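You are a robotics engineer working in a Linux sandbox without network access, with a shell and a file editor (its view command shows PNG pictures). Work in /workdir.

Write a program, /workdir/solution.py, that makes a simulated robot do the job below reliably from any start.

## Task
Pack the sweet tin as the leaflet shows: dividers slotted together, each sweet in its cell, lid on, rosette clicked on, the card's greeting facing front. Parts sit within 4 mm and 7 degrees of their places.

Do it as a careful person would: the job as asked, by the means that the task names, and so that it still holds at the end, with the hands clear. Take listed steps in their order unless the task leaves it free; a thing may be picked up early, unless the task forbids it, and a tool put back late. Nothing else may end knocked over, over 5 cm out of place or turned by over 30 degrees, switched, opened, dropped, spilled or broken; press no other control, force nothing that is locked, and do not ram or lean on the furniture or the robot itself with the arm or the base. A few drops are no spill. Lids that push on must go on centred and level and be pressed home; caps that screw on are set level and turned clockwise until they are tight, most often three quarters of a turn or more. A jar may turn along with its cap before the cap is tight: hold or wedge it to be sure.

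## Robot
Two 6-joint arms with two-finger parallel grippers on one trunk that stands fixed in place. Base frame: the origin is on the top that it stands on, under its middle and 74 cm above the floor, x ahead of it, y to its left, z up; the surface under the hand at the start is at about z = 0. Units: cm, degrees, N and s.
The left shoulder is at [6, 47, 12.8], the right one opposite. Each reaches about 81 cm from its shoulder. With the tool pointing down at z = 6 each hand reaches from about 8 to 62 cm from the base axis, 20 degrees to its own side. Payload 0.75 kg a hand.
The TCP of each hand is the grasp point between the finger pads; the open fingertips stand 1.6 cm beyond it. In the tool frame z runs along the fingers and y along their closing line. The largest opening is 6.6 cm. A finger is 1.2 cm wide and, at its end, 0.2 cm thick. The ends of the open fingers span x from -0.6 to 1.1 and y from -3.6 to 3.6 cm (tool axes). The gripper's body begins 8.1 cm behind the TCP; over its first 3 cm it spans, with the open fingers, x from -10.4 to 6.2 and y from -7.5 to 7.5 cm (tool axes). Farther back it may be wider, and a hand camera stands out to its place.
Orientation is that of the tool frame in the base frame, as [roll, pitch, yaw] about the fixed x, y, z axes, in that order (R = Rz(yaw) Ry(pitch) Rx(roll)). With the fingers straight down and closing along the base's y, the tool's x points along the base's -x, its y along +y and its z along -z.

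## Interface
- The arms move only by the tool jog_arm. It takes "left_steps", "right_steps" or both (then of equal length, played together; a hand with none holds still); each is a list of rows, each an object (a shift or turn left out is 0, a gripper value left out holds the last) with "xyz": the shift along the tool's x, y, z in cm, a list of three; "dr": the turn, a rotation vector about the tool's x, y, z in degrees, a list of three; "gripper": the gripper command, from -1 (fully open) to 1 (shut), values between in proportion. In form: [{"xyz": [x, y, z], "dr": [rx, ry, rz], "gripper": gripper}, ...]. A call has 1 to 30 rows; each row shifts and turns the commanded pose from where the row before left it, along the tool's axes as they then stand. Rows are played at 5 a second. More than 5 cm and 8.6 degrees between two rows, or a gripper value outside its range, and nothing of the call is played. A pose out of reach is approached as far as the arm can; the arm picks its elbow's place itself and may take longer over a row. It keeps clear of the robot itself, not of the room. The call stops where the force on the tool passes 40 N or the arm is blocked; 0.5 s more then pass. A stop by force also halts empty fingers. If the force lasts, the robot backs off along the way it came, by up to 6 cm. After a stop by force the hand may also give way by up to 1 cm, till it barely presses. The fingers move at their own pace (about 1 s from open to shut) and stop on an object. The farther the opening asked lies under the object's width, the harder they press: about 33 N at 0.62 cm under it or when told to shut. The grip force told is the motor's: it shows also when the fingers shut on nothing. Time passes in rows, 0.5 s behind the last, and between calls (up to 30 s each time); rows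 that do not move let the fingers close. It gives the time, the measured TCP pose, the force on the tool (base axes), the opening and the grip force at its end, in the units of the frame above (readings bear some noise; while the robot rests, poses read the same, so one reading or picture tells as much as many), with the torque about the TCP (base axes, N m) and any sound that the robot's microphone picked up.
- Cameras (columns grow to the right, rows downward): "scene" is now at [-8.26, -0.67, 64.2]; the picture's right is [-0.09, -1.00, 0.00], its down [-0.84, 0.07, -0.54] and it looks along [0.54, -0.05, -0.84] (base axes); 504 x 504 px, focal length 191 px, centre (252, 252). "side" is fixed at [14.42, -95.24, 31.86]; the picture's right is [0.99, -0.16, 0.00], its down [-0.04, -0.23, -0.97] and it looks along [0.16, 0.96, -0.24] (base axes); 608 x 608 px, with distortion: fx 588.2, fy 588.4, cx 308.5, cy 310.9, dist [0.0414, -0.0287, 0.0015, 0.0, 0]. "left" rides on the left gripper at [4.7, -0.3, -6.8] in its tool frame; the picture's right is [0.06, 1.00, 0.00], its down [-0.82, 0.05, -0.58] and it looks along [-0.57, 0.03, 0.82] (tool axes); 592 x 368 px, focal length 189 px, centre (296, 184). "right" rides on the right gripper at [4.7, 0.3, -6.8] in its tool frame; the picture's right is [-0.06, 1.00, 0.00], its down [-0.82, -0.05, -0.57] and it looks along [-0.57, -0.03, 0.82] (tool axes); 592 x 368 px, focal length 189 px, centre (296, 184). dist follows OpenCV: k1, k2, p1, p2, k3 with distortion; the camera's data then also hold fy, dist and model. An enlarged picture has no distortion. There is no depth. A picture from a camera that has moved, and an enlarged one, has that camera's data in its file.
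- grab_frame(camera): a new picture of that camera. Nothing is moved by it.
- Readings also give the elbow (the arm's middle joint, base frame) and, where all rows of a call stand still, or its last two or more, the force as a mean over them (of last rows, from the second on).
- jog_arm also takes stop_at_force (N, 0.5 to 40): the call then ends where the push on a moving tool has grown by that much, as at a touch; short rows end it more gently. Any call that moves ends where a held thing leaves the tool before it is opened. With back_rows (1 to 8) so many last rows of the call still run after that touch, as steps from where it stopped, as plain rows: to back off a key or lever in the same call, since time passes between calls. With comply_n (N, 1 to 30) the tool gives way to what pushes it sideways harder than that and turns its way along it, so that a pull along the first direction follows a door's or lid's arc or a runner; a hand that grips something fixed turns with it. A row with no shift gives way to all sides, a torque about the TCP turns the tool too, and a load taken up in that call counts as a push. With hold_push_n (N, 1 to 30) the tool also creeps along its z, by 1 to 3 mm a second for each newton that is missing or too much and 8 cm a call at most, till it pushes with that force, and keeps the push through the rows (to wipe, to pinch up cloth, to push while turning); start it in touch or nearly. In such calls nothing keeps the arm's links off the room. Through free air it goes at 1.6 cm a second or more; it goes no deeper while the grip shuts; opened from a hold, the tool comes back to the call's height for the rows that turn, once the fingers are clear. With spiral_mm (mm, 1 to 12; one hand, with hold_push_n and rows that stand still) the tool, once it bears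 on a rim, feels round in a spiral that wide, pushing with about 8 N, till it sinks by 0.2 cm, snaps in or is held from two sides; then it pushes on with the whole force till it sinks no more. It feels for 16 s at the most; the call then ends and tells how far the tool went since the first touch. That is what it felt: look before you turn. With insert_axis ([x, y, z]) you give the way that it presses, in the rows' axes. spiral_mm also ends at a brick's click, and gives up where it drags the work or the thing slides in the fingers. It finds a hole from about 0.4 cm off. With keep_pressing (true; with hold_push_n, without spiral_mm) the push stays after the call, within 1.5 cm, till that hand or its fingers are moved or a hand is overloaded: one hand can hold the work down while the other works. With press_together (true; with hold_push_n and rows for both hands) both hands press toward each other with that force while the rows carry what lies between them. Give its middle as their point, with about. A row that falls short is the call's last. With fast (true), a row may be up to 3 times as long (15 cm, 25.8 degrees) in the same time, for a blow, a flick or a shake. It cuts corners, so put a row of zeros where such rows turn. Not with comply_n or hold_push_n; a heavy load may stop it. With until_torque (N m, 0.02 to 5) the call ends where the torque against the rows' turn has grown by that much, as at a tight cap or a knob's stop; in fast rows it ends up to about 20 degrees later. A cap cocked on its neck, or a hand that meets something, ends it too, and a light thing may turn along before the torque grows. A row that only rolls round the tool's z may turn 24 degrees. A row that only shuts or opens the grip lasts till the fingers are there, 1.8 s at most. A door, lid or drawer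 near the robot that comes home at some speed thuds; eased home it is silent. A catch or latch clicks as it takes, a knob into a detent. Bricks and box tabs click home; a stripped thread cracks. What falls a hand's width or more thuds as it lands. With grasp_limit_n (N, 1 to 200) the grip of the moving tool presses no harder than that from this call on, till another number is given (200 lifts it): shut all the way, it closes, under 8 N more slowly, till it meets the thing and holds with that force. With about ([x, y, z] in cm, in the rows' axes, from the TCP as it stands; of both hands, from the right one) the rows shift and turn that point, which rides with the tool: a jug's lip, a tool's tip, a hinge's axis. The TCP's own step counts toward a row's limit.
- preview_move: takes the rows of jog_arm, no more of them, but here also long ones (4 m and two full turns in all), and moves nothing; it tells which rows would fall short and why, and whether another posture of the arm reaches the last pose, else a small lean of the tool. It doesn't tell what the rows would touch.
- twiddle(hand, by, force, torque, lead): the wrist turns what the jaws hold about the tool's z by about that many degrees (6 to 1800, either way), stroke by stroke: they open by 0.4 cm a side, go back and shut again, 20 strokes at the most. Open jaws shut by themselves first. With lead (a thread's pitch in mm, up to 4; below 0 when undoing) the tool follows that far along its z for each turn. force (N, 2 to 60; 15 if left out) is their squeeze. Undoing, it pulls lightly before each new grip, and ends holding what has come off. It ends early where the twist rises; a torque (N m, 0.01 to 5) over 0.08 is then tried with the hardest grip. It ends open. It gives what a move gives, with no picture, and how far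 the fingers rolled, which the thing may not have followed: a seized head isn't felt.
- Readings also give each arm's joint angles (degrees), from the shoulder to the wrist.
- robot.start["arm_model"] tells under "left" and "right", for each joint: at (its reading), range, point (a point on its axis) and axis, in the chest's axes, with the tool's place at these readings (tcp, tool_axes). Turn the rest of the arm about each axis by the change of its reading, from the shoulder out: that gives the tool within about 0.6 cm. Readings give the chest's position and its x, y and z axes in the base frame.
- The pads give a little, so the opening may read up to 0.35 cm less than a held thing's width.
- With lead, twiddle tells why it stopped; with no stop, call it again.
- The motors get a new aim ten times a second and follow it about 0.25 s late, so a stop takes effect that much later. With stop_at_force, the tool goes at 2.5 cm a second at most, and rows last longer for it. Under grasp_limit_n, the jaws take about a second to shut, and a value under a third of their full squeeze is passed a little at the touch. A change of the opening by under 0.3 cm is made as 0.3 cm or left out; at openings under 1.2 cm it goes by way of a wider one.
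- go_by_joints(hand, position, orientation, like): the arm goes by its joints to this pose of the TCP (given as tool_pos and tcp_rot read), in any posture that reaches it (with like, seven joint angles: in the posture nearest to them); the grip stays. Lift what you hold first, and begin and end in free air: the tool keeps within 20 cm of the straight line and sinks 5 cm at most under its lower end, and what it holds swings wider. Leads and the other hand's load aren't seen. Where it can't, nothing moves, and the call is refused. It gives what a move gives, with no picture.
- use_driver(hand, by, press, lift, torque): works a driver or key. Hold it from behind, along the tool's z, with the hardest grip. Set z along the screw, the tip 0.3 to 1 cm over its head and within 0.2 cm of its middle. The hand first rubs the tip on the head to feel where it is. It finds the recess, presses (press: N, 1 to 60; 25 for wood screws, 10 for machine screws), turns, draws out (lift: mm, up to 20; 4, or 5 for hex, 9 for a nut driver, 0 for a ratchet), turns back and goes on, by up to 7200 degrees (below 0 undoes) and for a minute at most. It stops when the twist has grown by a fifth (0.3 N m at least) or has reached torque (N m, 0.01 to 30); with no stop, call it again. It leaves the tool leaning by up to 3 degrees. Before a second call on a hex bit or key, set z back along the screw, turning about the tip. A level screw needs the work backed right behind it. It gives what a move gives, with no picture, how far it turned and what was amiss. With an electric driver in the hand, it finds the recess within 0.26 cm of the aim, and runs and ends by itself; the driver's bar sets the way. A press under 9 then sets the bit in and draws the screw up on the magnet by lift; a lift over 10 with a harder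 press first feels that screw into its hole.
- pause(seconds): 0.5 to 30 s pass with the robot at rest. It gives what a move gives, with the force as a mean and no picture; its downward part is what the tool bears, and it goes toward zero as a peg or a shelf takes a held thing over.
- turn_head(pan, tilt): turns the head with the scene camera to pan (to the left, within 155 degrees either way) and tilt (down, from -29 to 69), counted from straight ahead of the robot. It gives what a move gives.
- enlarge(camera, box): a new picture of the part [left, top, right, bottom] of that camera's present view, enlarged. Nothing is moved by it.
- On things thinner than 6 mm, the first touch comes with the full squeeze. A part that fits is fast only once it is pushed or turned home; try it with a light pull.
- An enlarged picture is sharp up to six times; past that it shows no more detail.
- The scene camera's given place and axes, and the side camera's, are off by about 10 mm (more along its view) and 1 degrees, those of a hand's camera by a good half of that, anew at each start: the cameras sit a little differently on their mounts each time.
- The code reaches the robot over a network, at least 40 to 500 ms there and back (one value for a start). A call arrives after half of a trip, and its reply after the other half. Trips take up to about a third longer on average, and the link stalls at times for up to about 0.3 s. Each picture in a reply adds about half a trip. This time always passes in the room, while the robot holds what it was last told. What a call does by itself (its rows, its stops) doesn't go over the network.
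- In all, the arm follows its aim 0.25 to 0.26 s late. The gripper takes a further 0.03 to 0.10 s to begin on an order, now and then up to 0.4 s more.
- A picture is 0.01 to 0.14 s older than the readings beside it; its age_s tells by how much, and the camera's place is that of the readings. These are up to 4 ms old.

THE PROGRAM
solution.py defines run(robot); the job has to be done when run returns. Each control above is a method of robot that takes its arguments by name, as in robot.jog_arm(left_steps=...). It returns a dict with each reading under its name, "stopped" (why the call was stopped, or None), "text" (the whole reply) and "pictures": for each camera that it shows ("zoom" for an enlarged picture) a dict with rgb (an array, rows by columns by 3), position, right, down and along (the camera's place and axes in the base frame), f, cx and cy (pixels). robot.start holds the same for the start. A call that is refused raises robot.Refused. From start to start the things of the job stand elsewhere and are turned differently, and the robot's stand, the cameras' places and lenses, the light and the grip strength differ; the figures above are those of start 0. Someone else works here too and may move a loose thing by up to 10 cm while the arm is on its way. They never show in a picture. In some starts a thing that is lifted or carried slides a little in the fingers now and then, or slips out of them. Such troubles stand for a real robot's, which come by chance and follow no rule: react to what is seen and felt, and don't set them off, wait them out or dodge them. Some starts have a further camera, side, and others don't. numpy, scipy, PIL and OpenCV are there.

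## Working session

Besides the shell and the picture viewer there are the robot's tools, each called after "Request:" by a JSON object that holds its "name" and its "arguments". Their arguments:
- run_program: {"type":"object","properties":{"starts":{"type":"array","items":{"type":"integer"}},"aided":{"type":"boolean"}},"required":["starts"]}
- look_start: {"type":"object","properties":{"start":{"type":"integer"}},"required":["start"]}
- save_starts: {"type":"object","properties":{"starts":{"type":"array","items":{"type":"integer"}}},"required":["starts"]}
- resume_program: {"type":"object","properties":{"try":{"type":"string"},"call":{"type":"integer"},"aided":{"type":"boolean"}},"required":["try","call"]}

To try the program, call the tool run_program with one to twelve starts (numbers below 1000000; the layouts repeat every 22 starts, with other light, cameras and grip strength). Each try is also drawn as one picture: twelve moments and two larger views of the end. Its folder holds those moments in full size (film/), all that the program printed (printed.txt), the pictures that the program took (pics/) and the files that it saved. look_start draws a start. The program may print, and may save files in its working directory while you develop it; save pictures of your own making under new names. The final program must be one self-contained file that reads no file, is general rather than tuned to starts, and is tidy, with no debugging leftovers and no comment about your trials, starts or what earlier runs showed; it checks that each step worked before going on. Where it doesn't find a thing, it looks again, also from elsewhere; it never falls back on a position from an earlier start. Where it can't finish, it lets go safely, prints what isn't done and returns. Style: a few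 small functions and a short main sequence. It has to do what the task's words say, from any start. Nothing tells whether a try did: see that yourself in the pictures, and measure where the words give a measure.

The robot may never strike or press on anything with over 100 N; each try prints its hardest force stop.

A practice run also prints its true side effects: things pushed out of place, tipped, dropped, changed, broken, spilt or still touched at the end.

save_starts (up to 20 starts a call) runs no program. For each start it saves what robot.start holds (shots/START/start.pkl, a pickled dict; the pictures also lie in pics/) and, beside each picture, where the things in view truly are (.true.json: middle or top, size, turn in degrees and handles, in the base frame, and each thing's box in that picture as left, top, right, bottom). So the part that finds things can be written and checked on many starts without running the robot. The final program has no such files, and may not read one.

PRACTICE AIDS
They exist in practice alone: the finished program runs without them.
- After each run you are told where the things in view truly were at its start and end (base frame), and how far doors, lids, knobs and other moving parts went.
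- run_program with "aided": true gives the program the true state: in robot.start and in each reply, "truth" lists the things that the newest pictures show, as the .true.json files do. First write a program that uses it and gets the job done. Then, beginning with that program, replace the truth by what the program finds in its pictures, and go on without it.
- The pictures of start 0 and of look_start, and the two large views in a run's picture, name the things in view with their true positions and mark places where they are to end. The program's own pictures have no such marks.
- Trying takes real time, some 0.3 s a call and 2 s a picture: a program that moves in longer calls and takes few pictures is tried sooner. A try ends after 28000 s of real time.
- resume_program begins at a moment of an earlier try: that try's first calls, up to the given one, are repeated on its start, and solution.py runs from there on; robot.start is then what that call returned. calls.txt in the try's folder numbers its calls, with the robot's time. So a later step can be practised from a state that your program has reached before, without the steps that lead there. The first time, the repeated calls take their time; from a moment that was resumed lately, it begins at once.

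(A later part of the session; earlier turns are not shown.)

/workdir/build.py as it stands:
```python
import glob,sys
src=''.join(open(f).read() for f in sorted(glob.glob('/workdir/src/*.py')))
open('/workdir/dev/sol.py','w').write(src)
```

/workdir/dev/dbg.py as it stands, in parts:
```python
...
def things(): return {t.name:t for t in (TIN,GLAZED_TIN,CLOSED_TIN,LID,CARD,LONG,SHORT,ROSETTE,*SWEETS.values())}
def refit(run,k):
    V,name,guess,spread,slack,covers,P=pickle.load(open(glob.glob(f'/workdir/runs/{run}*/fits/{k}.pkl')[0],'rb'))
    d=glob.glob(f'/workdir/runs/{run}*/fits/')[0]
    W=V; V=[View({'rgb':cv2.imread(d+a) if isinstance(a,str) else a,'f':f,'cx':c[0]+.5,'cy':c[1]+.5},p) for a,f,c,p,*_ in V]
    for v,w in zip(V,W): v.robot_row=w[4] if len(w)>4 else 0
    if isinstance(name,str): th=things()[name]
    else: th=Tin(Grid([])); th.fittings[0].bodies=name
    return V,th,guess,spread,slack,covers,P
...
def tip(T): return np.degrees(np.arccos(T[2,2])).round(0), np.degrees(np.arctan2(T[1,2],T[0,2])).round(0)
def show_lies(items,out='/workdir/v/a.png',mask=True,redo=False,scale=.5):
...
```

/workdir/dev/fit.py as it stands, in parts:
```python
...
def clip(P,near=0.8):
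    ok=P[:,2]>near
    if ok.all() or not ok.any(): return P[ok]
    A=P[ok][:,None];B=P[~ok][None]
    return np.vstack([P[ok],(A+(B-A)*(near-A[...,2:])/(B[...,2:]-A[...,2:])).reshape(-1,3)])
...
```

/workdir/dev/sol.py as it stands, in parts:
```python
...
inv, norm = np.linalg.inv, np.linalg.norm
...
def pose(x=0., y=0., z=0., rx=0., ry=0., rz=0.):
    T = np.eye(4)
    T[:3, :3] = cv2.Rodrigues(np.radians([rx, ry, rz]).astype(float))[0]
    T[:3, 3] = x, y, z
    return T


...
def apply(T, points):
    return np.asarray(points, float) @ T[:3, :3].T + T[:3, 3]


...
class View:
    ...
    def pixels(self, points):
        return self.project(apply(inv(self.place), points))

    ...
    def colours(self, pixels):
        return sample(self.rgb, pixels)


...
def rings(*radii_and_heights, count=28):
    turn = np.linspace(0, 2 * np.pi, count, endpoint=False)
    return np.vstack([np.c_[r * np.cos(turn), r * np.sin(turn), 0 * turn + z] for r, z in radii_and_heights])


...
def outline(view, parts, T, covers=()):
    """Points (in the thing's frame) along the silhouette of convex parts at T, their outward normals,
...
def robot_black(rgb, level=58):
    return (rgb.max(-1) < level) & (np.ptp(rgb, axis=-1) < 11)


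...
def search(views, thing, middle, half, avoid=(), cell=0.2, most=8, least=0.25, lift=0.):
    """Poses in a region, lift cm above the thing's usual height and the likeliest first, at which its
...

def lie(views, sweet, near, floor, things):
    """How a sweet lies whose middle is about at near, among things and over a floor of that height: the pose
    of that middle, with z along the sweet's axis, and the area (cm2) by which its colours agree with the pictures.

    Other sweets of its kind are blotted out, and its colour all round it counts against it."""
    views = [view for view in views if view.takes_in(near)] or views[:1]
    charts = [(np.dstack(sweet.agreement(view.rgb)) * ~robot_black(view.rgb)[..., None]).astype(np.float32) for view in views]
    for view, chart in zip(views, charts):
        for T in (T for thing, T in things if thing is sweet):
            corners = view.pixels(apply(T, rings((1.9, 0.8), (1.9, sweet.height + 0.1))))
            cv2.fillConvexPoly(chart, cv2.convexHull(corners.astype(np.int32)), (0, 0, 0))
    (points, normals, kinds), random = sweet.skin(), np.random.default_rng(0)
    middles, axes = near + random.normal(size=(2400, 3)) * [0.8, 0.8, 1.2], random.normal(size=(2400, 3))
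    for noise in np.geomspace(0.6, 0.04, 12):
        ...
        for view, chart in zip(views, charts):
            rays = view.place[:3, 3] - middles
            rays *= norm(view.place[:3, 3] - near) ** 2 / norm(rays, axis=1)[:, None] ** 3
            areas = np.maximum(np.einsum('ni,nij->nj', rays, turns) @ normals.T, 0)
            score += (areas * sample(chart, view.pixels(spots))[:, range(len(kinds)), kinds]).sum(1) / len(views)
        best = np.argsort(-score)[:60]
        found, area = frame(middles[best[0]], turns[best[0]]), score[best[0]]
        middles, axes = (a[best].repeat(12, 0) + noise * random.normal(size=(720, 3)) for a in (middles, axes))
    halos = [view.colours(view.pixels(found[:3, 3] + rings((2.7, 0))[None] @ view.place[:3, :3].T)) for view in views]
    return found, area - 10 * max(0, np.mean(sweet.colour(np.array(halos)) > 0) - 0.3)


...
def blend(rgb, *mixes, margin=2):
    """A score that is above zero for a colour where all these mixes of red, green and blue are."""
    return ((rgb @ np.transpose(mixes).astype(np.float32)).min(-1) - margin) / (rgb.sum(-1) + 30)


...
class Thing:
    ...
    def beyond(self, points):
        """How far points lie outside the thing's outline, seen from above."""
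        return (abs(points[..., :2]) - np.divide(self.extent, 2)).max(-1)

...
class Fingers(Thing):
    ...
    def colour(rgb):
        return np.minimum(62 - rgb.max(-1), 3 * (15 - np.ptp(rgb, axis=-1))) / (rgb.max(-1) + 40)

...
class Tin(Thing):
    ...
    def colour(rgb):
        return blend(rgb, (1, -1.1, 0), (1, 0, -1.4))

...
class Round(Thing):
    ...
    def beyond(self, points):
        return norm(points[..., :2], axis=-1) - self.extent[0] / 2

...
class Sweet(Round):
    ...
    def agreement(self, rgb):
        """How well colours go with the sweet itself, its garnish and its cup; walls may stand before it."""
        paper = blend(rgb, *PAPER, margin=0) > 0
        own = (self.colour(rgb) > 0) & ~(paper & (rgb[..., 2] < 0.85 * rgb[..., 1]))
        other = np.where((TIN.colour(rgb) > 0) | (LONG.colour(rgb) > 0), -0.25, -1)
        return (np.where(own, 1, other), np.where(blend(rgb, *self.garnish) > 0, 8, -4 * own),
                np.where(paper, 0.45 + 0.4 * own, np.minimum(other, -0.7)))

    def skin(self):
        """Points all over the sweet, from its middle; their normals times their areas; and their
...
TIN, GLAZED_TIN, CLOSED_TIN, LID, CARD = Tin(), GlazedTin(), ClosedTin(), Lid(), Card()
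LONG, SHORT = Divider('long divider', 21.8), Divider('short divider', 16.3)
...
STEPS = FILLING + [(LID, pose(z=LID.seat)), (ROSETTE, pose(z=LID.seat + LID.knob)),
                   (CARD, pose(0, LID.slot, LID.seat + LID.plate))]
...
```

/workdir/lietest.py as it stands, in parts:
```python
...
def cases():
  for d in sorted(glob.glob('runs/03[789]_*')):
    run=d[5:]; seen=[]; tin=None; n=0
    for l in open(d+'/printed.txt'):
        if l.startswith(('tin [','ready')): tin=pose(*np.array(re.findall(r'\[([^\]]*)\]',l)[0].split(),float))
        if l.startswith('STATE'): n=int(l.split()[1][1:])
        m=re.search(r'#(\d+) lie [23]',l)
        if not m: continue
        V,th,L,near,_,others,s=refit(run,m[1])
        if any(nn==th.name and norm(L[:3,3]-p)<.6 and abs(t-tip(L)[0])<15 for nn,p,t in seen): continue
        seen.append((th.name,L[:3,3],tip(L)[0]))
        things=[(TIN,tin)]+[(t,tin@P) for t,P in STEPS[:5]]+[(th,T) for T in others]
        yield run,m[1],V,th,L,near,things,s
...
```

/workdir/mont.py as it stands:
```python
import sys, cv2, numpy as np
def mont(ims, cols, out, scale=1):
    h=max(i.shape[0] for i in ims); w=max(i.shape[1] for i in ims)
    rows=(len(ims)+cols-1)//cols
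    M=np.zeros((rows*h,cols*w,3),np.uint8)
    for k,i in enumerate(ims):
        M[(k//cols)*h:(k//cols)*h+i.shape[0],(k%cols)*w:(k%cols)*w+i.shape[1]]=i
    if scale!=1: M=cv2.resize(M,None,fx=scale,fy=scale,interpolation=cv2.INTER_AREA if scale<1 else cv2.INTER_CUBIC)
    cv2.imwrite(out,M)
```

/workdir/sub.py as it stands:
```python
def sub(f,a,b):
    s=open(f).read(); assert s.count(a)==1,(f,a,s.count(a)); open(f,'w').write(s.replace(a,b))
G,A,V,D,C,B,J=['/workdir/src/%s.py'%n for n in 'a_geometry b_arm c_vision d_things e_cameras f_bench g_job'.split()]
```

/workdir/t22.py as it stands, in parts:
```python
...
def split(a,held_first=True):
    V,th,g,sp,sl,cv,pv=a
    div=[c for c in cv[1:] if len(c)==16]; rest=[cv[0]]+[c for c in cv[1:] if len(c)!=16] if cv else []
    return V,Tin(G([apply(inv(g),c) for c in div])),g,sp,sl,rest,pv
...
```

View /workdir/v/a.png

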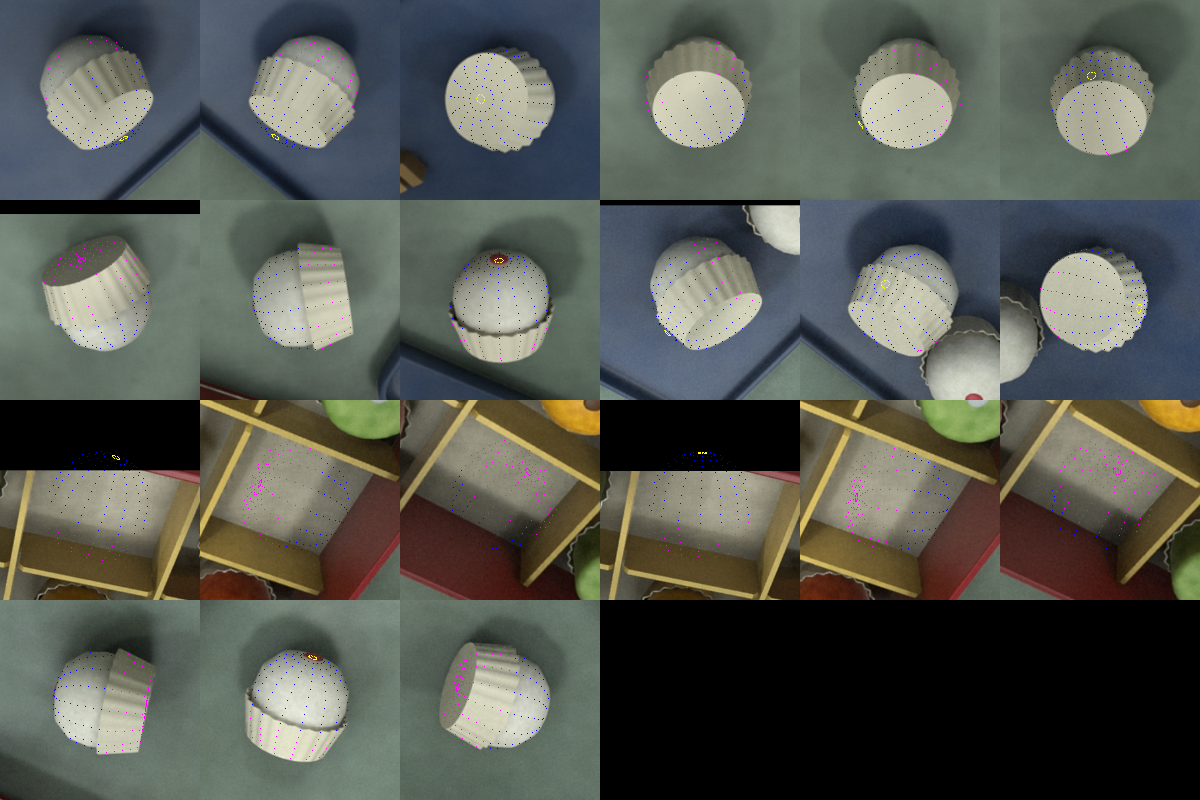

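```bash
cd /workdir/dev && cat ../lietest.py | head -30; grep -H -B1 '^stray' ../runs/03[6-9]*/printed.txt ../runs/04*/printed.txt | grep -v '^--' | paste - - | sed 's/..\/runs\///g; s/\/printed.txt//g; s/  */ /g' | awk '{print $1,$2,$7,$8,$10,$11,$12,$13,$14,$NF}' | cut -c1-110
```

```text
import sys,re; sys.path.insert(0,'/workdir/dev')
from dbg import *
import sol
def cases():
  for d in sorted(glob.glob('runs/03[789]_*')):
    run=d[5:]; seen=[]; tin=None; n=0
    for l in open(d+'/printed.txt'):
        if l.startswith(('tin [','ready')): tin=pose(*np.array(re.findall(r'\[([^\]]*)\]',l)[0].split(),float))
        if l.startswith('STATE'): n=int(l.split()[1][1:])
        m=re.search(r'#(\d+) lie [23]',l)
        if not m: continue
        V,th,L,near,_,others,s=refit(run,m[1])
        if any(nn==th.name and norm(L[:3,3]-p)<.6 and abs(t-tip(L)[0])<15 for nn,p,t in seen): continue
        seen.append((th.name,L[:3,3],tip(L)[0]))
        things=[(TIN,tin)]+[(t,tin@P) for t,P in STEPS[:5]]+[(th,T) for T in others]
        yield run,m[1],V,th,L,near,things,s
if __name__=='__main__':
  for run,k,V,th,L,near,things,s in cases():
    if s>4.5: continue
    out=[]
    for pw in ([.4,-.6],[.5,-1],[.6,-1]):
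        sol.PW[:]=pw; M,t=lie(V,th,near,.6*(TIN.beyond(apply(inv(things[0][1]),near))<0),things); out.append('%4.1f(%3d %.1f)'%(t,tip(M)[0],norm(M[:3,3]-L[:3,3])))
    print(run[2:],k,th.name[:6],L[:3,3].round(1),tip(L)[0],round(s,1),*out,flush=True)
037_start46- #240 carrot barfi [23.19 14.03 2.81] 26.0 [0.44 10.6
037_start46- #339 carrot barfi [22.33 -0.61 4.84] 3.0 [-0.02 10.6
037_start46- #585 pista peda [15.27 7.73 2.49] 95.0 [ 3.2
037_start46- #629 pista peda [15.34 7.69 2.44] 93.0 [ 3.2
037_start46- #671 pista peda [15.37 7.75 2.5 ] 93.0 3.1
037_start46- #709 pista peda [15.25 7.72 2.49] 96.0 [ 3.0
037_start46- #749 pista peda [15.32 7.74 2.5 ] 93.0 3.4
037_start46- #787 pista peda [15.31 7.79 2.52] 96.0 [ 3.1
037_start46- #827 pista peda [15.3 7.79 2.53] 94.0 [ 3.2
037_start46- #868 pista peda [15.42 7.72 2.56] 91.0 [ 3.2
037_start46- #908 pista peda [15.33 7.73 2.46] 94.0 [ 3.3
037_start46- #948 pista peda [15.37 7.68 2.45] 91.0 [ 3.1
037_start47- #179 carrot barfi [17.88 8.86 2.5 ] 8.0 6.4
037_start47- #229 carrot barfi [18.11 8.8 2.52] 14.0 [-0.23 7.0
037_start57- #246 besan laddoo [22.47 25.07 2.87] 32.0 [ 10.0
037_start57- #390 pista peda [13.37 -4.69 2.62] 90.0 [-1. 0.5
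037_start57- #433 pista peda [13.5 -4.68 2.64] 96.0 [-0.99 0.9
037_start57- #475 pista peda [13.36 -4.76 2.63] 90.0 [-1. 0.8
037_start57- #517 pista peda [13.32 -4.66 2.57] 91.0 [-1. 1.0
037_start57- #560 pista peda [13.36 -4.72 2.58] 90.0 [-1. 0.8
037_start57- #603 pista peda [13.42 -4.74 2.55] 93.0 [-1. 0.9
037_start57- #647 pista peda [13.19 -4.64 2.63] 87.0 [-1. 0.9
037_start62- #181 carrot barfi [25.19 28.44 2.19] 91.0 [-0.82 2.9
037_start62- #182 carrot barfi [25.16 28.43 2.21] 91.0 [-0.82 3.0
037_start62- #232 carrot barfi [25.14 28.44 2.18] 89.0 [-0.8 2.5
037_start62- #280 carrot barfi [25.17 28.43 2.18] 89.0 [-0.8 2.8
037_start62- #329 carrot barfi [25.21 28.44 2.16] 91.0 [-0.82 3.0
037_start62- #372 carrot barfi [25.21 28.42 2.16] 92.0 [-0.82 2.9
037_start62- #415 carrot barfi [25.16 28.47 2.21] 90.0 [-0.82 2.8
037_start62- #458 carrot barfi [25.15 28.44 2.18] 92.0 [-0.83 2.7
037_start62- #501 carrot barfi [25.21 28.46 2.24] 91.0 [-0.83 3.0
037_start62- #544 carrot barfi [25.22 28.43 2.16] 93.0 [-0.82 2.6
037_start62- #587 carrot barfi [25.12 28.44 2.16] 89.0 [-0.82 2.6
037_start62- #630 carrot barfi [25.19 28.49 2.17] 90.0 [-0.8 2.8
038_start48- #212 carrot barfi [19.35 7.29 2.53] 96.0 [ 4.2
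038_start48- #267 carrot barfi [19.33 7.26 2.55] 94.0 [ 4.8
038_start48- #311 carrot barfi [39.05 6.11 2.09] 95.0 [ 5.0
038_start48- #354 carrot barfi [35.34 -2.93 1.92] 94.0 [ 6.0
038_start48- #470 carrot barfi [15.07 3.3 2.47] 97.0 [ 5.2
038_start48- #523 carrot barfi [15.07 3.3 2.34] 97.0 [ 4.4
038_start48- #566 carrot barfi [38.4 6.62 2.14] 97.0 [ 5.8
038_start48- #610 carrot barfi [35.36 -3.43 1.86] 94.0 [ 6.1
038_start48- #724 besan laddoo [22.12 13.25 1.91] 103.0 [-0.54 6.2
038_start48- #824 besan laddoo [24.38 -3.08 2.43] 4.0 [ 10.6
038_start48- #868 besan laddoo [24.46 -3.13 2.4 ] 8.0 11.0
038_start48- #916 besan laddoo [24.36 -3.17 2.45] 4.0 [-0. 10.5
038_start48- #964 besan laddoo [24.36 -3.13 2.4 ] 6.0 10.2
038_start48- #1013 besan laddoo [24.42 -3.14 2.44] 2.0 [ 10.3
038_start48- #1067 besan laddoo [24.43 -3.11 2.38] 7.0 [ 10.6
038_start48- #1120 besan laddoo [24.37 -3.24 2.35] 2.0 [ 11.2
038_start53- #198 carrot barfi [12.61 5.29 2.41] 87.0 [ 3.6
038_start53- #238 carrot barfi [12.72 5.4 2.44] 95.0 [ 4.1
038_start53- #279 carrot barfi [12.84 5.4 2.43] 95.0 [ 3.9
038_start53- #319 carrot barfi [12.8 5.38 2.46] 93.0 [-0.02 4.1
038_start53- #404 carrot barfi [12.76 5.33 2.5 ] 92.0 4.2
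038_start53- #444 carrot barfi [12.74 5.51 2.56] 93.0 [-0.04 4.3
038_start53- #485 carrot barfi [35.5 3.65 1.92] 94.0 [ 6.3
038_start53- #749 besan laddoo [18.79 7.83 4.82] 28.0 [-0.45 1.5
038_start53- #819 besan laddoo [18.72 7.86 4.76] 44.0 [-0.65 1.4
038_start53- #855 besan laddoo [20.25 6.57 1.4 ] 144.0 0.5
038_start53- #891 besan laddoo [18.67 7.68 4.62] 36.0 [-0.5 1.3
038_start61- #189 carrot barfi [24.9 27.37 2.31] 95.0 [-0.96 6.0
038_start61- #283 carrot barfi [13.98 -4.3 2.35] 2.0 [ 10.7
038_start61- #440 pista peda [13.66 4.08 4.62] 38.0 [-0.19 10.0
038_start61- #524 coconut laddoo [24.53 5.09 4.82] 22.0 [-0. 9.4
038_start61- #629 carrot barfi [25.62 8.2 2.4 ] 3.0 7.8
038_start61- #668 carrot barfi [25.71 8.1 2.48] 10.0 [-0.11 8.5
038_start69- #189 carrot barfi [28.92 32.13 2.45] 96.0 [ 6.1
038_start69- #282 carrot barfi [19.99 1.71 2.53] 95.0 [-0.05 4.1
038_start69- #324 carrot barfi [20.09 1.86 2.53] 99.0 [-0.12 4.3
038_start69- #363 carrot barfi [39.65 6.68 1.94] 94.0 [ 4.9
038_start69- #403 carrot barfi [38.27 -0.75 2.2 ] 78.0 8.7
038_start69- #561 pista peda [8.46 5.2 1.89] 74.0 [-0.96 7.3
039_start71- #186 carrot barfi [38.92 38.06 2.21] 177.0 [-0.01 1.8
039_start71- #187 carrot barfi [27.24 6.04 1.44] 103.0 [ 1.3
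039_start71- #188 carrot barfi [28.34 5.88 1.4 ] 63.0 1.5
039_start71- #238 carrot barfi [13.1 -4.32 1.43] 118.0 [-0.87 0.6
039_start71- #239 carrot barfi [38.97 38.09 2.11] 177.0 [ 1.6
039_start71- #289 carrot barfi [14.59 0.59 1.4 ] 166.0 0.7
039_start71- #290 carrot barfi [14.79 1.27 1.41] 171.0 [ 0.8
039_start71- #291 carrot barfi [39.01 38.03 2.1 ] 177.0 1.6
039_start71- #335 carrot barfi [14.29 -4.62 1.43] 166.0 [ 0.6
039_start71- #336 carrot barfi [39.03 38.07 2.19] 173.0 [ 1.7
039_start71- #382 carrot barfi [27.49 0.29 1.59] 97.0 [ 1.8
039_start71- #383 carrot barfi [14.41 -4.55 1.4 ] 167.0 0.6
039_start71- #384 carrot barfi [14.37 0.7 1.62] 165.0 [ 0.6
039_start71- #428 carrot barfi [12.24 -3.58 1.4 ] 86.0 0.8
039_start71- #429 carrot barfi [14.49 0.57 1.4 ] 163.0 0.4
039_start71- #430 carrot barfi [38.96 38.09 2.17] 174.0 [ 1.6
039_start71- #475 carrot barfi [14.44 0.46 1.4 ] 168.0 0.8
039_start71- #476 carrot barfi [14.08 -4.55 1.4 ] 154.0 0.6
039_start71- #477 carrot barfi [39.03 38.17 2.18] 171.0 [ 1.5
039_start71- #521 carrot barfi [14.56 0.84 1.48] 163.0 [ 0.5
039_start71- #522 carrot barfi [14.51 0.79 1.4 ] 156.0 0.6
039_start71- #523 carrot barfi [38.93 38.15 2.21] 174.0 [ 1.6
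039_start71- #568 carrot barfi [14.44 -4.68 1.4 ] 165.0 0.6
039_start71- #569 carrot barfi [14.7 1.2 1.42] 162.0 [ 0.7
039_start71- #570 carrot barfi [39. 38.08 2.19] 174.0 [ 1.7
039_start71- #615 carrot barfi [14.15 1.11 1.42] 166.0 [ 0.5
039_start71- #616 carrot barfi [14.55 0.57 1.4 ] 167.0 0.6
039_start71- #617 carrot barfi [39.01 38.11 2.15] 174.0 [ 1.7
040_start71- #323 coconut laddoo [41.77 15.81 2.88] 41.0 [-0.08 7.9
040_start71- #361 coconut laddoo [11.82 18.37 2.31] 62.0 [-0.73 7.6
040_start71- #398 coconut laddoo [18.18 15.46 1.96] 89.0 [-0.84 8.0
040_start79- #154 carrot barfi [14.99 1.5 2.05] 149.0 [ 1.4
040_start79- #155 carrot barfi [26.15 6.92 2.05] 143.0 [ 1.5
040_start79- #156 carrot barfi [14.74 -6.32 2.26] 125.0 [ 1.8
040_start79- #183 carrot barfi [26.94 1.02 2.07] 109.0 [ 2.5
040_start79- #184 carrot barfi [20.09 -6.22 2.05] 129.0 [ 2.2
040_start79- #185 carrot barfi [13.92 11.74 2.06] 163.0 [-0.3 1.5
040_start79- #385 coconut laddoo [28.96 24.88 2.64] 58.0 [-0.8 7.7
040_start79- #422 coconut laddoo [25.59 0.99 2.05] 93.0 [ 5.4
040_start79- #480 coconut laddoo [25.61 1.14 2.05] 101.0 [ 5.5
040_start79- #538 coconut laddoo [35.67 9.43 1.92] 98.0 [-0.44 9.2
```

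```bash
cd /workdir/dev && cat > /tmp/wcol.py <<'E'
import sys,re; sys.path.insert(0,'/workdir/dev')
from dbg import *
ims=[]
for run,k in [('040_start71',323),('040_start71',361),('040_start71',398),('040_start79',385),('040_start79',422),('040_start79',538),('038_start61',524)]:
    V,th,L,*_=refit(run,k)
    for v in V:
        c=v.pixels(L[:3,3]); r=3.3*v.f/norm(L[:3,3]-v.place[:3,3]); M=np.array([[80/r,0,80-c[0]*80/r],[0,80/r,80-c[1]*80/r]])
        rgb=cv2.GaussianBlur(v.rgb,(0,0),1.5); x=cv2.warpAffine(rgb,M,(160,160))
        ratio=x[...,2]/(x[...,0]+1e-3)
        m=cv2.applyColorMap(np.clip((ratio-.78)/.28*255,0,255).astype(np.uint8),cv2.COLORMAP_JET)
        ims+=[x[...,::-1].clip(0,255).astype(np.uint8),m]
bar=cv2.applyColorMap(np.tile(np.linspace(0,255,160).astype(np.uint8),(160,1)),cv2.COLORMAP_JET); cv2.putText(bar,'.78   .92   1.06',(2,80),0,.55,(0,0,0),2); ims.append(bar)
mont(ims,12,'/workdir/v/a.png')
E
python /tmp/wcol.py
```

```text
(no output)
```

View /workdir/v/a.png

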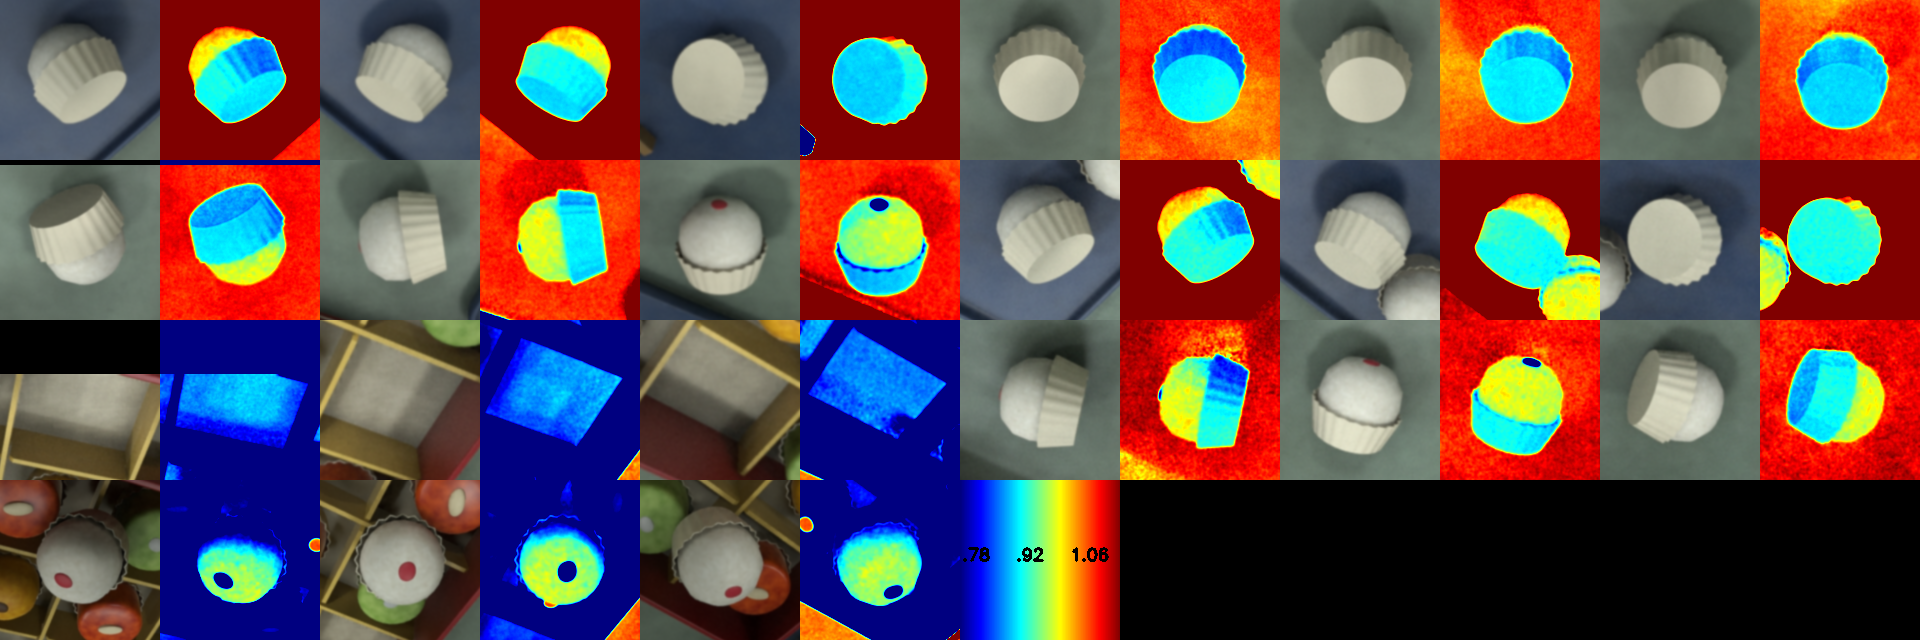

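```bash
cd /workdir && python - <<'E'
from sub import *
sub(D,'''        own = (self.colour(rgb) > 0) & ~(paper & (rgb[..., 2] < 0.85 * rgb[..., 1]))
        other = np.where((TIN.colour(rgb) > 0) | (LONG.colour(rgb) > 0), -0.25, -1)
        return (np.where(own, 1, other), np.where(blend(rgb, *self.garnish) > 0, 8, -4 * own),
                np.where(paper, 0.45 + 0.4 * own, np.minimum(other, -0.7)))''','''        like = self.colour(rgb) > 0
        own = like & ~(paper & (rgb[..., 2] < 0.91 * rgb[..., 0]))
        other = np.where(like | (TIN.colour(rgb) > 0) | (LONG.colour(rgb) > 0), -0.25, -1)
        return (np.where(own, 1, other), np.where(blend(rgb, *self.garnish) > 0, 8, -4 * like),
                np.where(paper & ~own, 0.45, np.minimum(other, -0.7)))''')
E
python build.py; cat > lietest.py <<'E'
import sys,re; sys.path.insert(0,'/workdir/dev')
from dbg import *
import sol
def cases(pat='runs/0[34]*_*',views='[23]'):
  for d in sorted(glob.glob(pat)):
    if d[5:8]<'037': continue
    run=d[5:]; seen=[]; tin=None; n=0
    for l in open(d+'/printed.txt'):
        if l.startswith(('tin [','ready')): tin=pose(*np.array(re.findall(r'\[([^\]]*)\]',l)[0].split(),float))
        m=re.search(r'#(\d+) lie '+views,l)
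        if not m: continue
        V,th,L,near,_,others,s=refit(run,m[1])
        if any(nn==th.name and norm(L[:3,3]-p)<.6 and abs(t-tip(L)[0])<15 for nn,p,t in seen): continue
        seen.append((th.name,L[:3,3],tip(L)[0]))
        if run[:3]>='040': T=[(things()[n],P) for n,P in others]
        else: T=[(TIN,tin)]+[(t,tin@P) for t,P in STEPS[:5]]+[(th,P) for P in others]
        yield run,m[1],V,th,L,near,T,s
def edge_share(views,sweet,L):
    out=[]
    for v in views:
        P,N,_=outline(v,[sweet.skin()[0]],L)
        px=v.pixels(apply(L,P)); cm=v.f/norm(L[:3,3]-v.place[:3,3])
        rgb=v.colours(px[:,None]+N[:,None]*(cm*np.array([-.3,-.15,0,.15,.3]))[:,None])
        step=(norm(rgb[:,2:]-rgb[:,:-2],axis=-1)/(norm(rgb[:,1:-1],axis=-1)+30)).max(1)
        out.append(step[~robot_black(rgb).any(1)])
    out=np.concatenate(out); return [np.mean(out>t).round(2) for t in (.1,.15,.2)]
if __name__=='__main__':
  R=[]
  for run,k,V,th,L,near,T,s in cases():
    M,t=lie(V,th,near,.6*(TIN.beyond(apply(inv(T[0][1]),near))<0),T); e=edge_share(V,th,M)
    print(run[1:3],run[9:],k,th.name[:3],M[:3,3].round(1),'was %d %.1f now %d %.1f'%(tip(L)[0],s,tip(M)[0],t),*e,flush=True); R.append((run,k,M,t))
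  pickle.dump(R,open('/tmp/lies.pkl','wb'))
E
python lietest.py
```

```text
37 46 240 car [23.2 14.   2.7] was 26 10.6 now 29 11.4 1.0 1.0 1.0
37 46 339 car [22.3 -0.7  4.8] was 3 10.6 now 1 11.5 1.0 1.0 0.99
37 46 585 pis [15.3  7.8  2.6] was 95 3.2 now 96 7.1 0.97 0.95 0.92
37 47 179 car [17.9  8.9  2.6] was 8 6.4 now 13 7.9 0.87 0.86 0.83
37 57 246 bes [22.5 25.1  2.8] was 32 10.0 now 32 11.1 1.0 1.0 1.0
37 57 390 pis [13.5 -4.7  2.6] was 90 0.5 now 98 5.6 0.86 0.81 0.78
37 62 181 car [25.2 28.3  2.3] was 91 2.9 now 96 7.6 1.0 1.0 1.0
38 48 212 car [19.4  7.4  2.6] was 96 4.2 now 98 5.3 0.99 0.98 0.97
38 48 311 car [39.   6.1  2.1] was 95 5.0 now 97 6.1 1.0 1.0 1.0
38 48 354 car [35.3 -2.9  1.9] was 94 6.0 now 100 7.1 1.0 1.0 0.97
38 48 470 car [15.1  3.3  2.4] was 97 5.2 now 95 5.9 0.98 0.97 0.97
38 48 566 car [38.4  6.6  2.1] was 97 5.8 now 98 7.4 1.0 1.0 1.0
38 48 724 bes [22.2 13.2  1.9] was 103 6.2 now 104 7.2 1.0 0.99 0.98
38 48 824 bes [24.4 -3.2  2.4] was 4 10.6 now 3 9.7 1.0 1.0 1.0
38 53 198 car [12.6  5.5  2.5] was 87 3.6 now 93 3.7 0.87 0.86 0.85
38 53 485 car [35.5  3.6  1.9] was 94 6.3 now 96 7.7 1.0 1.0 0.99
38 53 749 bes [18.5  7.7  5.2] was 28 1.5 now 26 1.0 0.83 0.7 0.61
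38 53 819 bes [18.7  7.7  5.2] was 44 1.4 now 32 1.2 0.86 0.75 0.7
38 53 855 bes [18.2  7.1  5.3] was 144 0.5 now 30 0.9 0.87 0.81 0.69
38 61 189 car [25.  27.5  2.3] was 95 6.0 now 98 7.1 1.0 0.97 0.97
38 61 283 car [14.1 -4.2  2.4] was 2 10.7 now 16 9.2 0.99 0.98 0.96
38 61 440 pis [13.7  4.1  4.6] was 38 10.0 now 42 9.6 1.0 1.0 0.99
38 61 524 coc [24.6  5.2  4.8] was 22 9.4 now 14 4.8 0.96 0.95 0.93
38 61 629 car [25.6  8.1  2.4] was 3 7.8 now 9 7.0 0.96 0.95 0.94
38 69 189 car [29.  32.1  2.4] was 96 6.1 now 95 7.6 1.0 1.0 1.0
38 69 282 car [19.9  1.8  2.6] was 95 4.1 now 103 5.2 0.98 0.96 0.89
38 69 363 car [39.6  6.7  1.9] was 94 4.9 now 96 6.2 1.0 0.99 0.99
38 69 561 pis [8.6 5.3 1.9] was 74 7.3 now 79 6.7 0.85 0.79 0.72
39 71 186 car [38.9 38.   2.3] was 177 1.8 now 178 4.6 1.0 1.0 1.0
39 71 187 car [27.   6.   2.1] was 103 1.3 now 94 2.1 0.42 0.32 0.27
39 71 188 car [27.1  6.2  2.1] was 63 1.5 now 99 1.8 0.42 0.26 0.21
39 71 238 car [14.7  0.5  2.1] was 118 0.6 now 133 1.2 0.6 0.53 0.48
39 71 289 car [14.7  0.4  2. ] was 166 0.7 now 145 1.7 0.64 0.6 0.54
39 71 290 car [14.7  1.5  2. ] was 171 0.8 now 177 1.8 0.69 0.61 0.49
39 71 335 car [14.7 -5.   2. ] was 166 0.6 now 134 1.3 0.65 0.55 0.48
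39 71 382 car [27.   0.6  2. ] was 97 1.8 now 94 2.6 0.36 0.25 0.19
39 71 428 car [14.6 -4.9  2. ] was 86 0.8 now 135 1.2 0.7 0.57 0.48
39 71 615 car [14.8  1.4  2. ] was 166 0.5 now 138 1.1 0.7 0.61 0.53
40 71 323 coc [41.8 16.3  2.3] was 41 7.9 now 142 4.5 1.0 1.0 1.0
40 71 361 coc [12.  18.5  1.6] was 62 7.6 now 180 3.9 1.0 0.99 0.93
40 71 398 coc [18.1 15.4  1.9] was 89 8.0 now 93 5.4 1.0 0.95 0.88
40 79 154 car [15.   1.3  2.1] was 149 1.4 now 148 1.4 0.67 0.54 0.46
40 79 155 car [26.1  6.9  2.1] was 143 1.5 now 144 1.5 0.51 0.46 0.41
40 79 156 car [14.5 -6.3  2.1] was 125 1.8 now 125 2.1 0.51 0.43 0.34Traceback (most recent call last):
  File "/workdir/lietest.py", line 30, in <module>
    M,t=lie(V,th,near,.6*(TIN.beyond(apply(inv(T[0][1]),near))<0),T); e=edge_share(V,th,M)
                                                                        ~~~~~~~~~~^^^^^^^^
  File "/workdir/lietest.py", line 23, in edge_share
    rgb=v.colours(px[:,None]+N[:,None]*(cm*np.array([-.3,-.15,0,.15,.3]))[:,None])
  File "/workdir/dev/sol.py", line 313, in colours
    return sample(self.rgb, pixels)
  File "/workdir/dev/sol.py", line 317, in sample
    return cv2.remap(image, pixels.astype(np.float32), None, cv2.INTER_LINEAR)
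           ~~~~~~~~~^^^^^^^^^^^^^^^^^^^^^^^^^^^^^^^^^^^^^^^^^^^^^^^^^^^^^^^^^^
cv2.error: OpenCV(4.12.0) /io/opencv/modules/imgproc/src/imgwarp.cpp:1703: error: (-215:Assertion failed) !_map1.empty() in function 'remap'
```

```bash
cd /workdir && sed -i 's/        px=v.pixels(apply(L,P)); cm/        if not len(P): continue\n        px=v.pixels(apply(L,P)); cm/; s/in cases():/in cases(*sys.argv[1:]):/' lietest.py && python lietest.py 'runs/040_start79' | tail -8; cd dev; python - <<'E'
from dbg import *
show_lies([('038_start53',749),('038_start53',855),('038_start61',524),('038_start53',198)],mask=False)
E
```

```text
40 79 171 car [14.5 11.6  2. ] was 172 2.4 now 170 2.4 0.38 0.24 0.15
40 79 182 car [26.8 -4.7  2.1] was 128 3.0 now 130 3.0 0.48 0.34 0.28
40 79 183 car [27.   1.2  2. ] was 109 2.5 now 114 2.5 0.42 0.32 0.25
40 79 184 car [20.1 -6.4  2. ] was 129 2.2 now 126 2.4 0.51 0.32 0.23
40 79 185 car [13.9 11.6  2. ] was 163 1.5 now 160 1.6 0.41 0.31 0.28
40 79 385 coc [29.2 25.1  2.3] was 58 7.7 now 140 4.3 1.0 1.0 1.0
40 79 422 coc [25.3  1.2  2. ] was 93 5.4 now 170 1.9 0.53 0.4 0.31
40 79 538 coc [35.7  9.4  1.9] was 98 9.2 now 102 6.8 0.99 0.98 0.97
numpy/_core/fromnumeric.py:3860: RuntimeWarning: Mean of empty slice.
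  return _methods._mean(a, axis=axis, dtype=dtype,
numpy/_core/_methods.py:144: RuntimeWarning: invalid value encountered in scalar divide
  ret = ret.dtype.type(ret / rcount)
```

View /workdir/v/a.png

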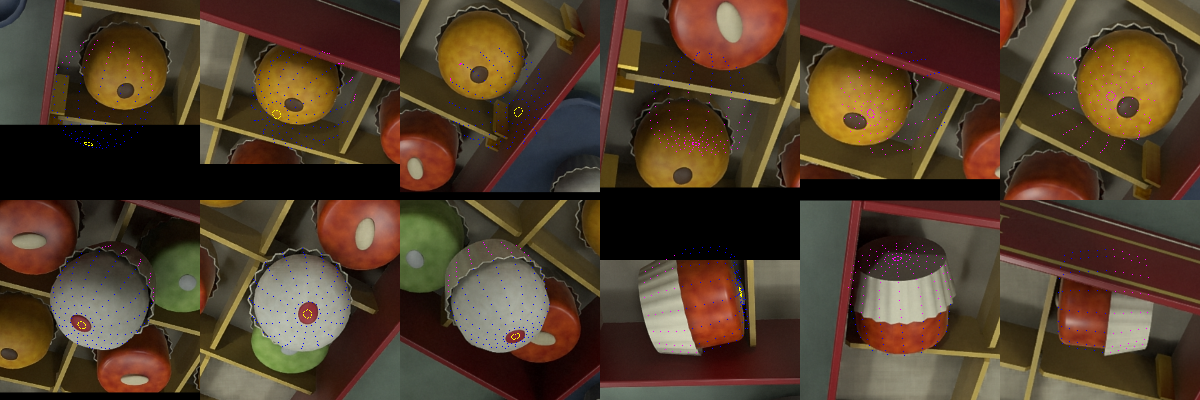

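```bash
cd /workdir && python - <<'E'
from sub import *
sub(V,'''    halos = [view.colours(view.pixels(found[:3, 3] + rings((2.7, 0))[None] @ view.place[:3, :3].T)) for view in views]
    return found, area - 10 * max(0, np.mean(sweet.colour(np.array(halos)) > 0) - 0.3)
''','''    return found, area * sharpness(views, points, found)
''')
sub(V,'''def lie(views, sweet, near, floor, things):
    """How a sweet lies whose middle is about at near, among things and over a floor of that height: the pose
    of that middle, with z along the sweet's axis, and the area (cm2) by which its colours agree with the pictures.

    Other sweets of its kind are blotted out, and its colour all round it counts against it."""
''','''def sharpness(views, body, T):
    """The share of the silhouette of a convex body at T along which the pictures show an edge."""
    steps = [[0]]
    for view in views:
        points, normals, _ = outline(view, [body], T)
        across = np.linspace(-0.3, 0.3, 5)[:, None] * view.f / norm((T - view.place)[:3, 3])
        if len(points):
            rgb = view.colours(view.pixels(apply(T, points))[:, None] + normals[:, None] * across)
            rgb = rgb[~robot_black(rgb).any(1)]
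            steps.append((norm(rgb[:, 2:] - rgb[:, :-2], axis=-1) / (norm(rgb[:, 1:-1], axis=-1) + 30)).max(1))
    return np.mean(np.concatenate(steps) > 0.15)


def lie(views, sweet, near, floor, things):
    """How a sweet lies whose middle is about at near, among things and over a floor of that height: the pose
    of that middle, with z along the sweet's axis, and a score: the area (cm2) by which its colours agree with
    the pictures, times the sharpness of its outline. Other sweets of its kind are blotted out."""
''')
E
python build.py; cat > /tmp/lt2.py <<'E'
import sys; sys.path.insert(0,'/workdir')
from lietest import *
last=None
for run,k,V,th,L,near,T,s in cases('runs/0[34]*_*',sys.argv[1]):
    if run[:3]<'038': continue
    M,t=lie(V,th,near,.6*(TIN.beyond(apply(inv(T[0][1]),near))<0),T)
    if (run,th)!=last: print('\n'+run[1:3],run[9:],th.name[:3],end=': ')
    last=run,th
    if t>.8 or s>4: print('%s(%.0f %.0f %.0f) %.1f;'%(k,*M[:3,3],t),end=' ',flush=True)
E
python /tmp/lt2.py '[23] '; echo; echo FAR;  python /tmp/lt2.py '[16] '
```

```text
38 48 car: 212(19 7 3) 5.2; 311(39 6 2) 6.1; 354(35 -3 2) 7.1; 470(15 3 2) 5.7; 566(38 7 2) 7.4; 
38 48 bes: 724(22 13 2) 7.1; 824(24 -3 2) 9.7; 
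38 53 car: 198(13 6 3) 3.2; 485(35 4 2) 7.6; 
38 53 bes: 819(19 8 5) 0.9; 
38 61 car: 189(25 27 2) 6.8; 283(14 -4 2) 9.0; 
38 61 pis: 440(14 4 5) 9.6; 
38 61 coc: 524(25 5 5) 4.5; 
38 61 car: 629(26 8 2) 6.6; 
38 69 car: 189(29 32 2) 7.6; 282(20 2 3) 5.0; 363(40 7 2) 6.2; 
38 69 pis: 561(9 5 2) 5.3; 
39 71 car: 186(39 38 2) 4.6; 289(15 0 2) 1.0; 290(15 2 2) 1.1; 
40 71 coc: 323(42 16 2) 4.5; 361(12 18 2) 3.9; 398(18 15 2) 5.2; 
40 79 car: 156(14 -6 2) 0.9; 169(20 -5 2) 1.5; 182(27 -5 2) 1.0; 
40 79 coc: 385(29 25 2) 4.3; 422(25 1 2) 0.7; 538(36 9 2) 6.7; 
FAR

38 48 car: 209(19 7 4) 5.2; 210(13 3 6) 2.1; 264(18 7 5) 6.4; 265(13 2 6) 2.8; 308(38 6 3) 7.3; 309(13 2 6) 2.2; 352(35 -3 3) 7.4; 353(13 3 6) 2.3; 467(14 3 6) 7.5; 468(14 3 6) 5.9; 469(14 3 4) 4.5; 522(13 -3 6) 2.8; 563(38 7 2) 6.9; 
38 48 bes: 723(22 13 2) 6.3; 822(25 -3 2) 8.1; 823(20 8 6) 1.0; 915(21 8 5) 1.1; 962(25 -3 2) 9.4; 963(18 6 6) 1.4; 
38 53 car: 193(12 6 4) 3.4; 194(23 1 5) 3.2; 195(24 -9 4) 2.1; 196(12 6 6) 3.3; 197(13 -9 6) 3.0; 234(12 6 5) 4.3; 236(24 -9 4) 2.2; 237(12 6 4) 3.7; 277(24 -9 5) 2.4; 278(24 7 4) 1.4; 315(23 7 5) 3.1; 318(23 2 5) 2.3; 401(23 -8 6) 1.8; 442(23 -4 6) 2.7; 481(35 4 3) 7.1; 482(24 -9 4) 2.1; 483(12 6 6) 3.1; 484(23 2 4) 2.5; 
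38 53 bes: 748(17 7 6) 1.2; 818(17 7 5) 1.2; 
38 61 car: 187(25 27 2) 8.7; 188(13 7 6) 2.5; 281(14 -4 3) 10.1; 282(14 -4 2) 9.9; 
38 61 pis: 439(13 4 6) 12.9; 
38 61 coc: 517(25 5 5) 9.3; 518(14 8 6) 2.4; 519(13 -8 6) 2.1; 520(23 -4 6) 2.3; 521(24 -4 6) 2.1; 522(23 -4 6) 2.0; 
38 61 car: 624(24 8 5) 10.0; 628(25 8 4) 11.0; 705(14 7 5) 3.0; 739(14 7 6) 3.5; 809(26 8 3) 10.9; 812(14 6 5) 1.9; 879(25 8 4) 11.1; 
38 69 car: 187(28 31 3) 6.9; 188(29 -2 5) 1.8; 279(19 2 5) 4.8; 280(29 2 6) 1.5; 281(30 -2 4) 1.6; 322(20 2 2) 7.2; 323(29 2 5) 2.3; 361(39 6 3) 7.4; 400(39 -1 1) 6.9; 402(29 3 5) 1.2; 403(38 -1 2) 8.9; 
38 69 pis: 559(8 5 3) 9.9; 560(8 5 3) 10.0; 
39 71 car: 181(38 37 3) 6.1; 182(24 0 5) 2.0; 183(13 0 6) 2.9; 185(25 -10 4) 0.9; 236(39 38 2) 6.1; 237(13 0 6) 2.8; 287(13 0 6) 2.6; 288(13 1 6) 2.1; 333(38 38 3) 6.1; 334(13 0 6) 2.5; 379(13 1 6) 2.2; 426(13 0 6) 2.8; 427(13 1 6) 2.2; 472(38 38 3) 6.1; 473(13 1 6) 2.3; 566(13 1 6) 2.3; 
40 71 coc: 316(42 17 2) 4.5; 317(11 -9 6) 2.6; 354(12 18 1) 4.5; 391(18 16 2) 6.6; 
40 79 car: 147(41 46 2) 6.7; 150(13 -5 6) 2.0; 151(25 5 4) 1.2; 152(13 0 6) 2.4; 
40 79 coc: 378(13 10 6) 2.6; 379(29 25 1) 4.6; 380(13 -5 6) 2.2; 381(23 1 6) 2.6; 415(36 9 2) 6.9; 473(35 9 3) 7.0; 
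```

```bash
cd /workdir && sed -n '/STATE s5 /,/STATE s8 /p' runs/040_start79/printed.txt | grep 'scene carrot\|patches\|plan\|STATE\|#[0-9]* carrot' | cut -c1-170 | head -50; cd dev; python - <<'E'
from dbg import *
show_lies([('040_start79',147)],mask=False)
E
```

```text
STATE s5 call 361 time 508.5
  #95 scene carrot barfi q1.00 n23 [14.68 31.1   0.33  0.  ]
  #96 scene carrot barfi q0.98 n48 [18.49 49.25  0.23  0.  ]
  #97 scene carrot barfi q0.65 n29 [39.63 44.74  0.47  0.  ]
  #100 scene carrot barfi q1.00 n21 [40.52 45.56  0.28 -0.  ]
  #103 scene carrot barfi q1.00 n23 [14.68 31.1   0.33 -0.  ]
  #104 scene carrot barfi q0.98 n48 [18.49 49.25  0.24  0.  ]
  #105 scene carrot barfi q0.92 n24 [40.38 45.4   0.38 -0.  ]
  #110 scene carrot barfi q1.00 n23 [14.68 31.1   0.33 -0.  ]
  #111 scene carrot barfi q0.98 n48 [18.49 49.25  0.24  0.  ]
  #112 scene carrot barfi q0.92 n24 [40.38 45.4   0.38 -0.  ]
patches [40.9 45.9  1.5] 1 7.0; [41.  45.9  1.4] 3 7.2; [13.1 -4.2  5.8] 162 5.2; [24.3  5.4  5.2] 108 5.5; [13.1  0.   5.8] 157 5.2;
  #157 carrot barfi q0.94 w0.75 n18 d [ 0.22  0.24 -0.21  0.    0.    0.  ]
  #158 carrot barfi q1.00 w0.88 n33 d [ 0.06  0.94 -0.31 -0.    0.    0.  ]
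  #159 carrot barfi q0.00 w0.00 n0 d [0. 0. 0. 0. 0. 0.]
  #160 carrot barfi q1.00 w0.88 n33 d [ 0.06 -1.06 -0.31 -0.    0.    0.  ]
  #161 carrot barfi q0.00 w0.00 n0 d [0. 0. 0. 0. 0. 0.]
  #162 carrot barfi q0.00 w0.00 n7 d [0. 0. 0. 0. 0. 0.]
  #163 carrot barfi q0.00 w0.00 n9 d [0. 0. 0. 0. 0. 0.]
  #164 carrot barfi q0.00 w0.00 n3 d [0. 0. 0. 0. 0. 0.]
  #165 carrot barfi q0.00 w0.00 n22 d [0. 0. 0. 0. 0. 0.]
patches [20.5 -4.8  2. ] 166 2.6; [14.6 11.6  2. ] 171 2.4; [20.4 11.2  2. ] 179 2.3; [25.2 11.6  2.1] 176 2.3; [14.9  6.1  2. ] 167 1.5; [25.3  7.2  2.1] 163 2.1; [26.9 
plan carrot barfi left 5.8 [ 14.68  31.1    0.33   0.     0.   -60.  ] [  25.35   11.7     0.6    -0.     -0.   -134.75] [ 0. 20.  0.]
  #186 carrot barfi q0.98 w0.95 n265 d [-0.08  0.21 -0.33  0.   -0.   -0.  ]
  #187 carrot barfi q0.98 w0.95 n271 d [ 0.04  0.03 -0.02  0.   -0.   -0.  ]
  #188 carrot barfi q0.99 w0.97 n279 d [ 0.    0.01  0.    0.   -0.   -0.  ]
  #190 carrot barfi q0.94 w0.90 n280 d [ 0.01  0.03  0.02 -0.   -0.   -0.  ]
  #192 carrot barfi q0.83 w0.77 n249 d [ 0.01 -0.    0.02 -0.   -0.    0.  ]
  #194 carrot barfi q0.96 w0.92 n262 d [-0.04 -0.14  0.   -0.    0.   -0.  ]
STATE s6 call 515 time 778.9
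  #195 scene carrot barfi q0.98 n48 [18.48 49.22  0.27  0.  ]
  #196 scene carrot barfi q1.00 n31 [40.5  45.51  0.26 -0.  ]
  #200 scene carrot barfi q1.00 n31 [40.55 45.56  0.19 -0.  ]
  #204 scene carrot barfi q0.98 n48 [18.48 49.22  0.27  0.  ]
  #205 scene carrot barfi q1.00 n31 [40.5  45.51  0.26 -0.  ]
  #209 scene carrot barfi q1.00 n31 [40.55 45.56  0.19 -0.  ]
plan carrot barfi left 5.99 [40.5  45.51  0.26 -0.   -0.   -0.  ] [ 25.41  -4.79   0.6    0.     0.   135.39] [ 0. 20.  0.]
  #243 carrot barfi q0.96 w0.92 n254 d [-0.02 -0.1   0.28  0.    0.    0.  ]
  #244 carrot barfi q0.96 w0.93 n242 d [ 0.    0.03  0.01  0.   -0.    0.  ]
  #245 carrot barfi q0.97 w0.89 n183 d [ 0.03 -0.   -0.02  0.   -0.    0.  ]
  #247 carrot barfi q0.98 w0.95 n271 d [ 0.01  0.04  0.01  0.   -0.    0.  ]
  #249 carrot barfi q0.95 w0.93 n269 d [-0.  0.  0.  0. -0.  0.]
  #251 carrot barfi q0.94 w0.90 n268 d [ 0.01  0.    0.02 -0.   -0.    0.  ]
  #253 carrot barfi q0.92 w0.87 n265 d [-0.   -0.    0.01  0.   -0.    0.  ]
  #255 carrot barfi q0.92 w0.87 n280 d [ 0.    0.03  0.32  0.   -0.    0.  ]
STATE s7 call 565 time 849.8
plan carrot barfi left 5.62 [18.48 49.22  0.27 -0.   -0.   15.  ] [ 19.83   6.15   0.6    0.     0.   -44.79] [ 0. 10.  0.]
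  #256 carrot barfi q0.98 w0.95 n198 d [ 0.17  0.06 -0.17 -0.   -0.   -0.  ]
  #257 carrot barfi q0.93 w0.89 n220 d [ 0.03  0.04  0.01  0.   -0.   -0.  ]
  #258 carrot barfi q0.96 w0.93 n212 d [-0.    0.02 -0.01  0.   -0.   -0.  ]
```

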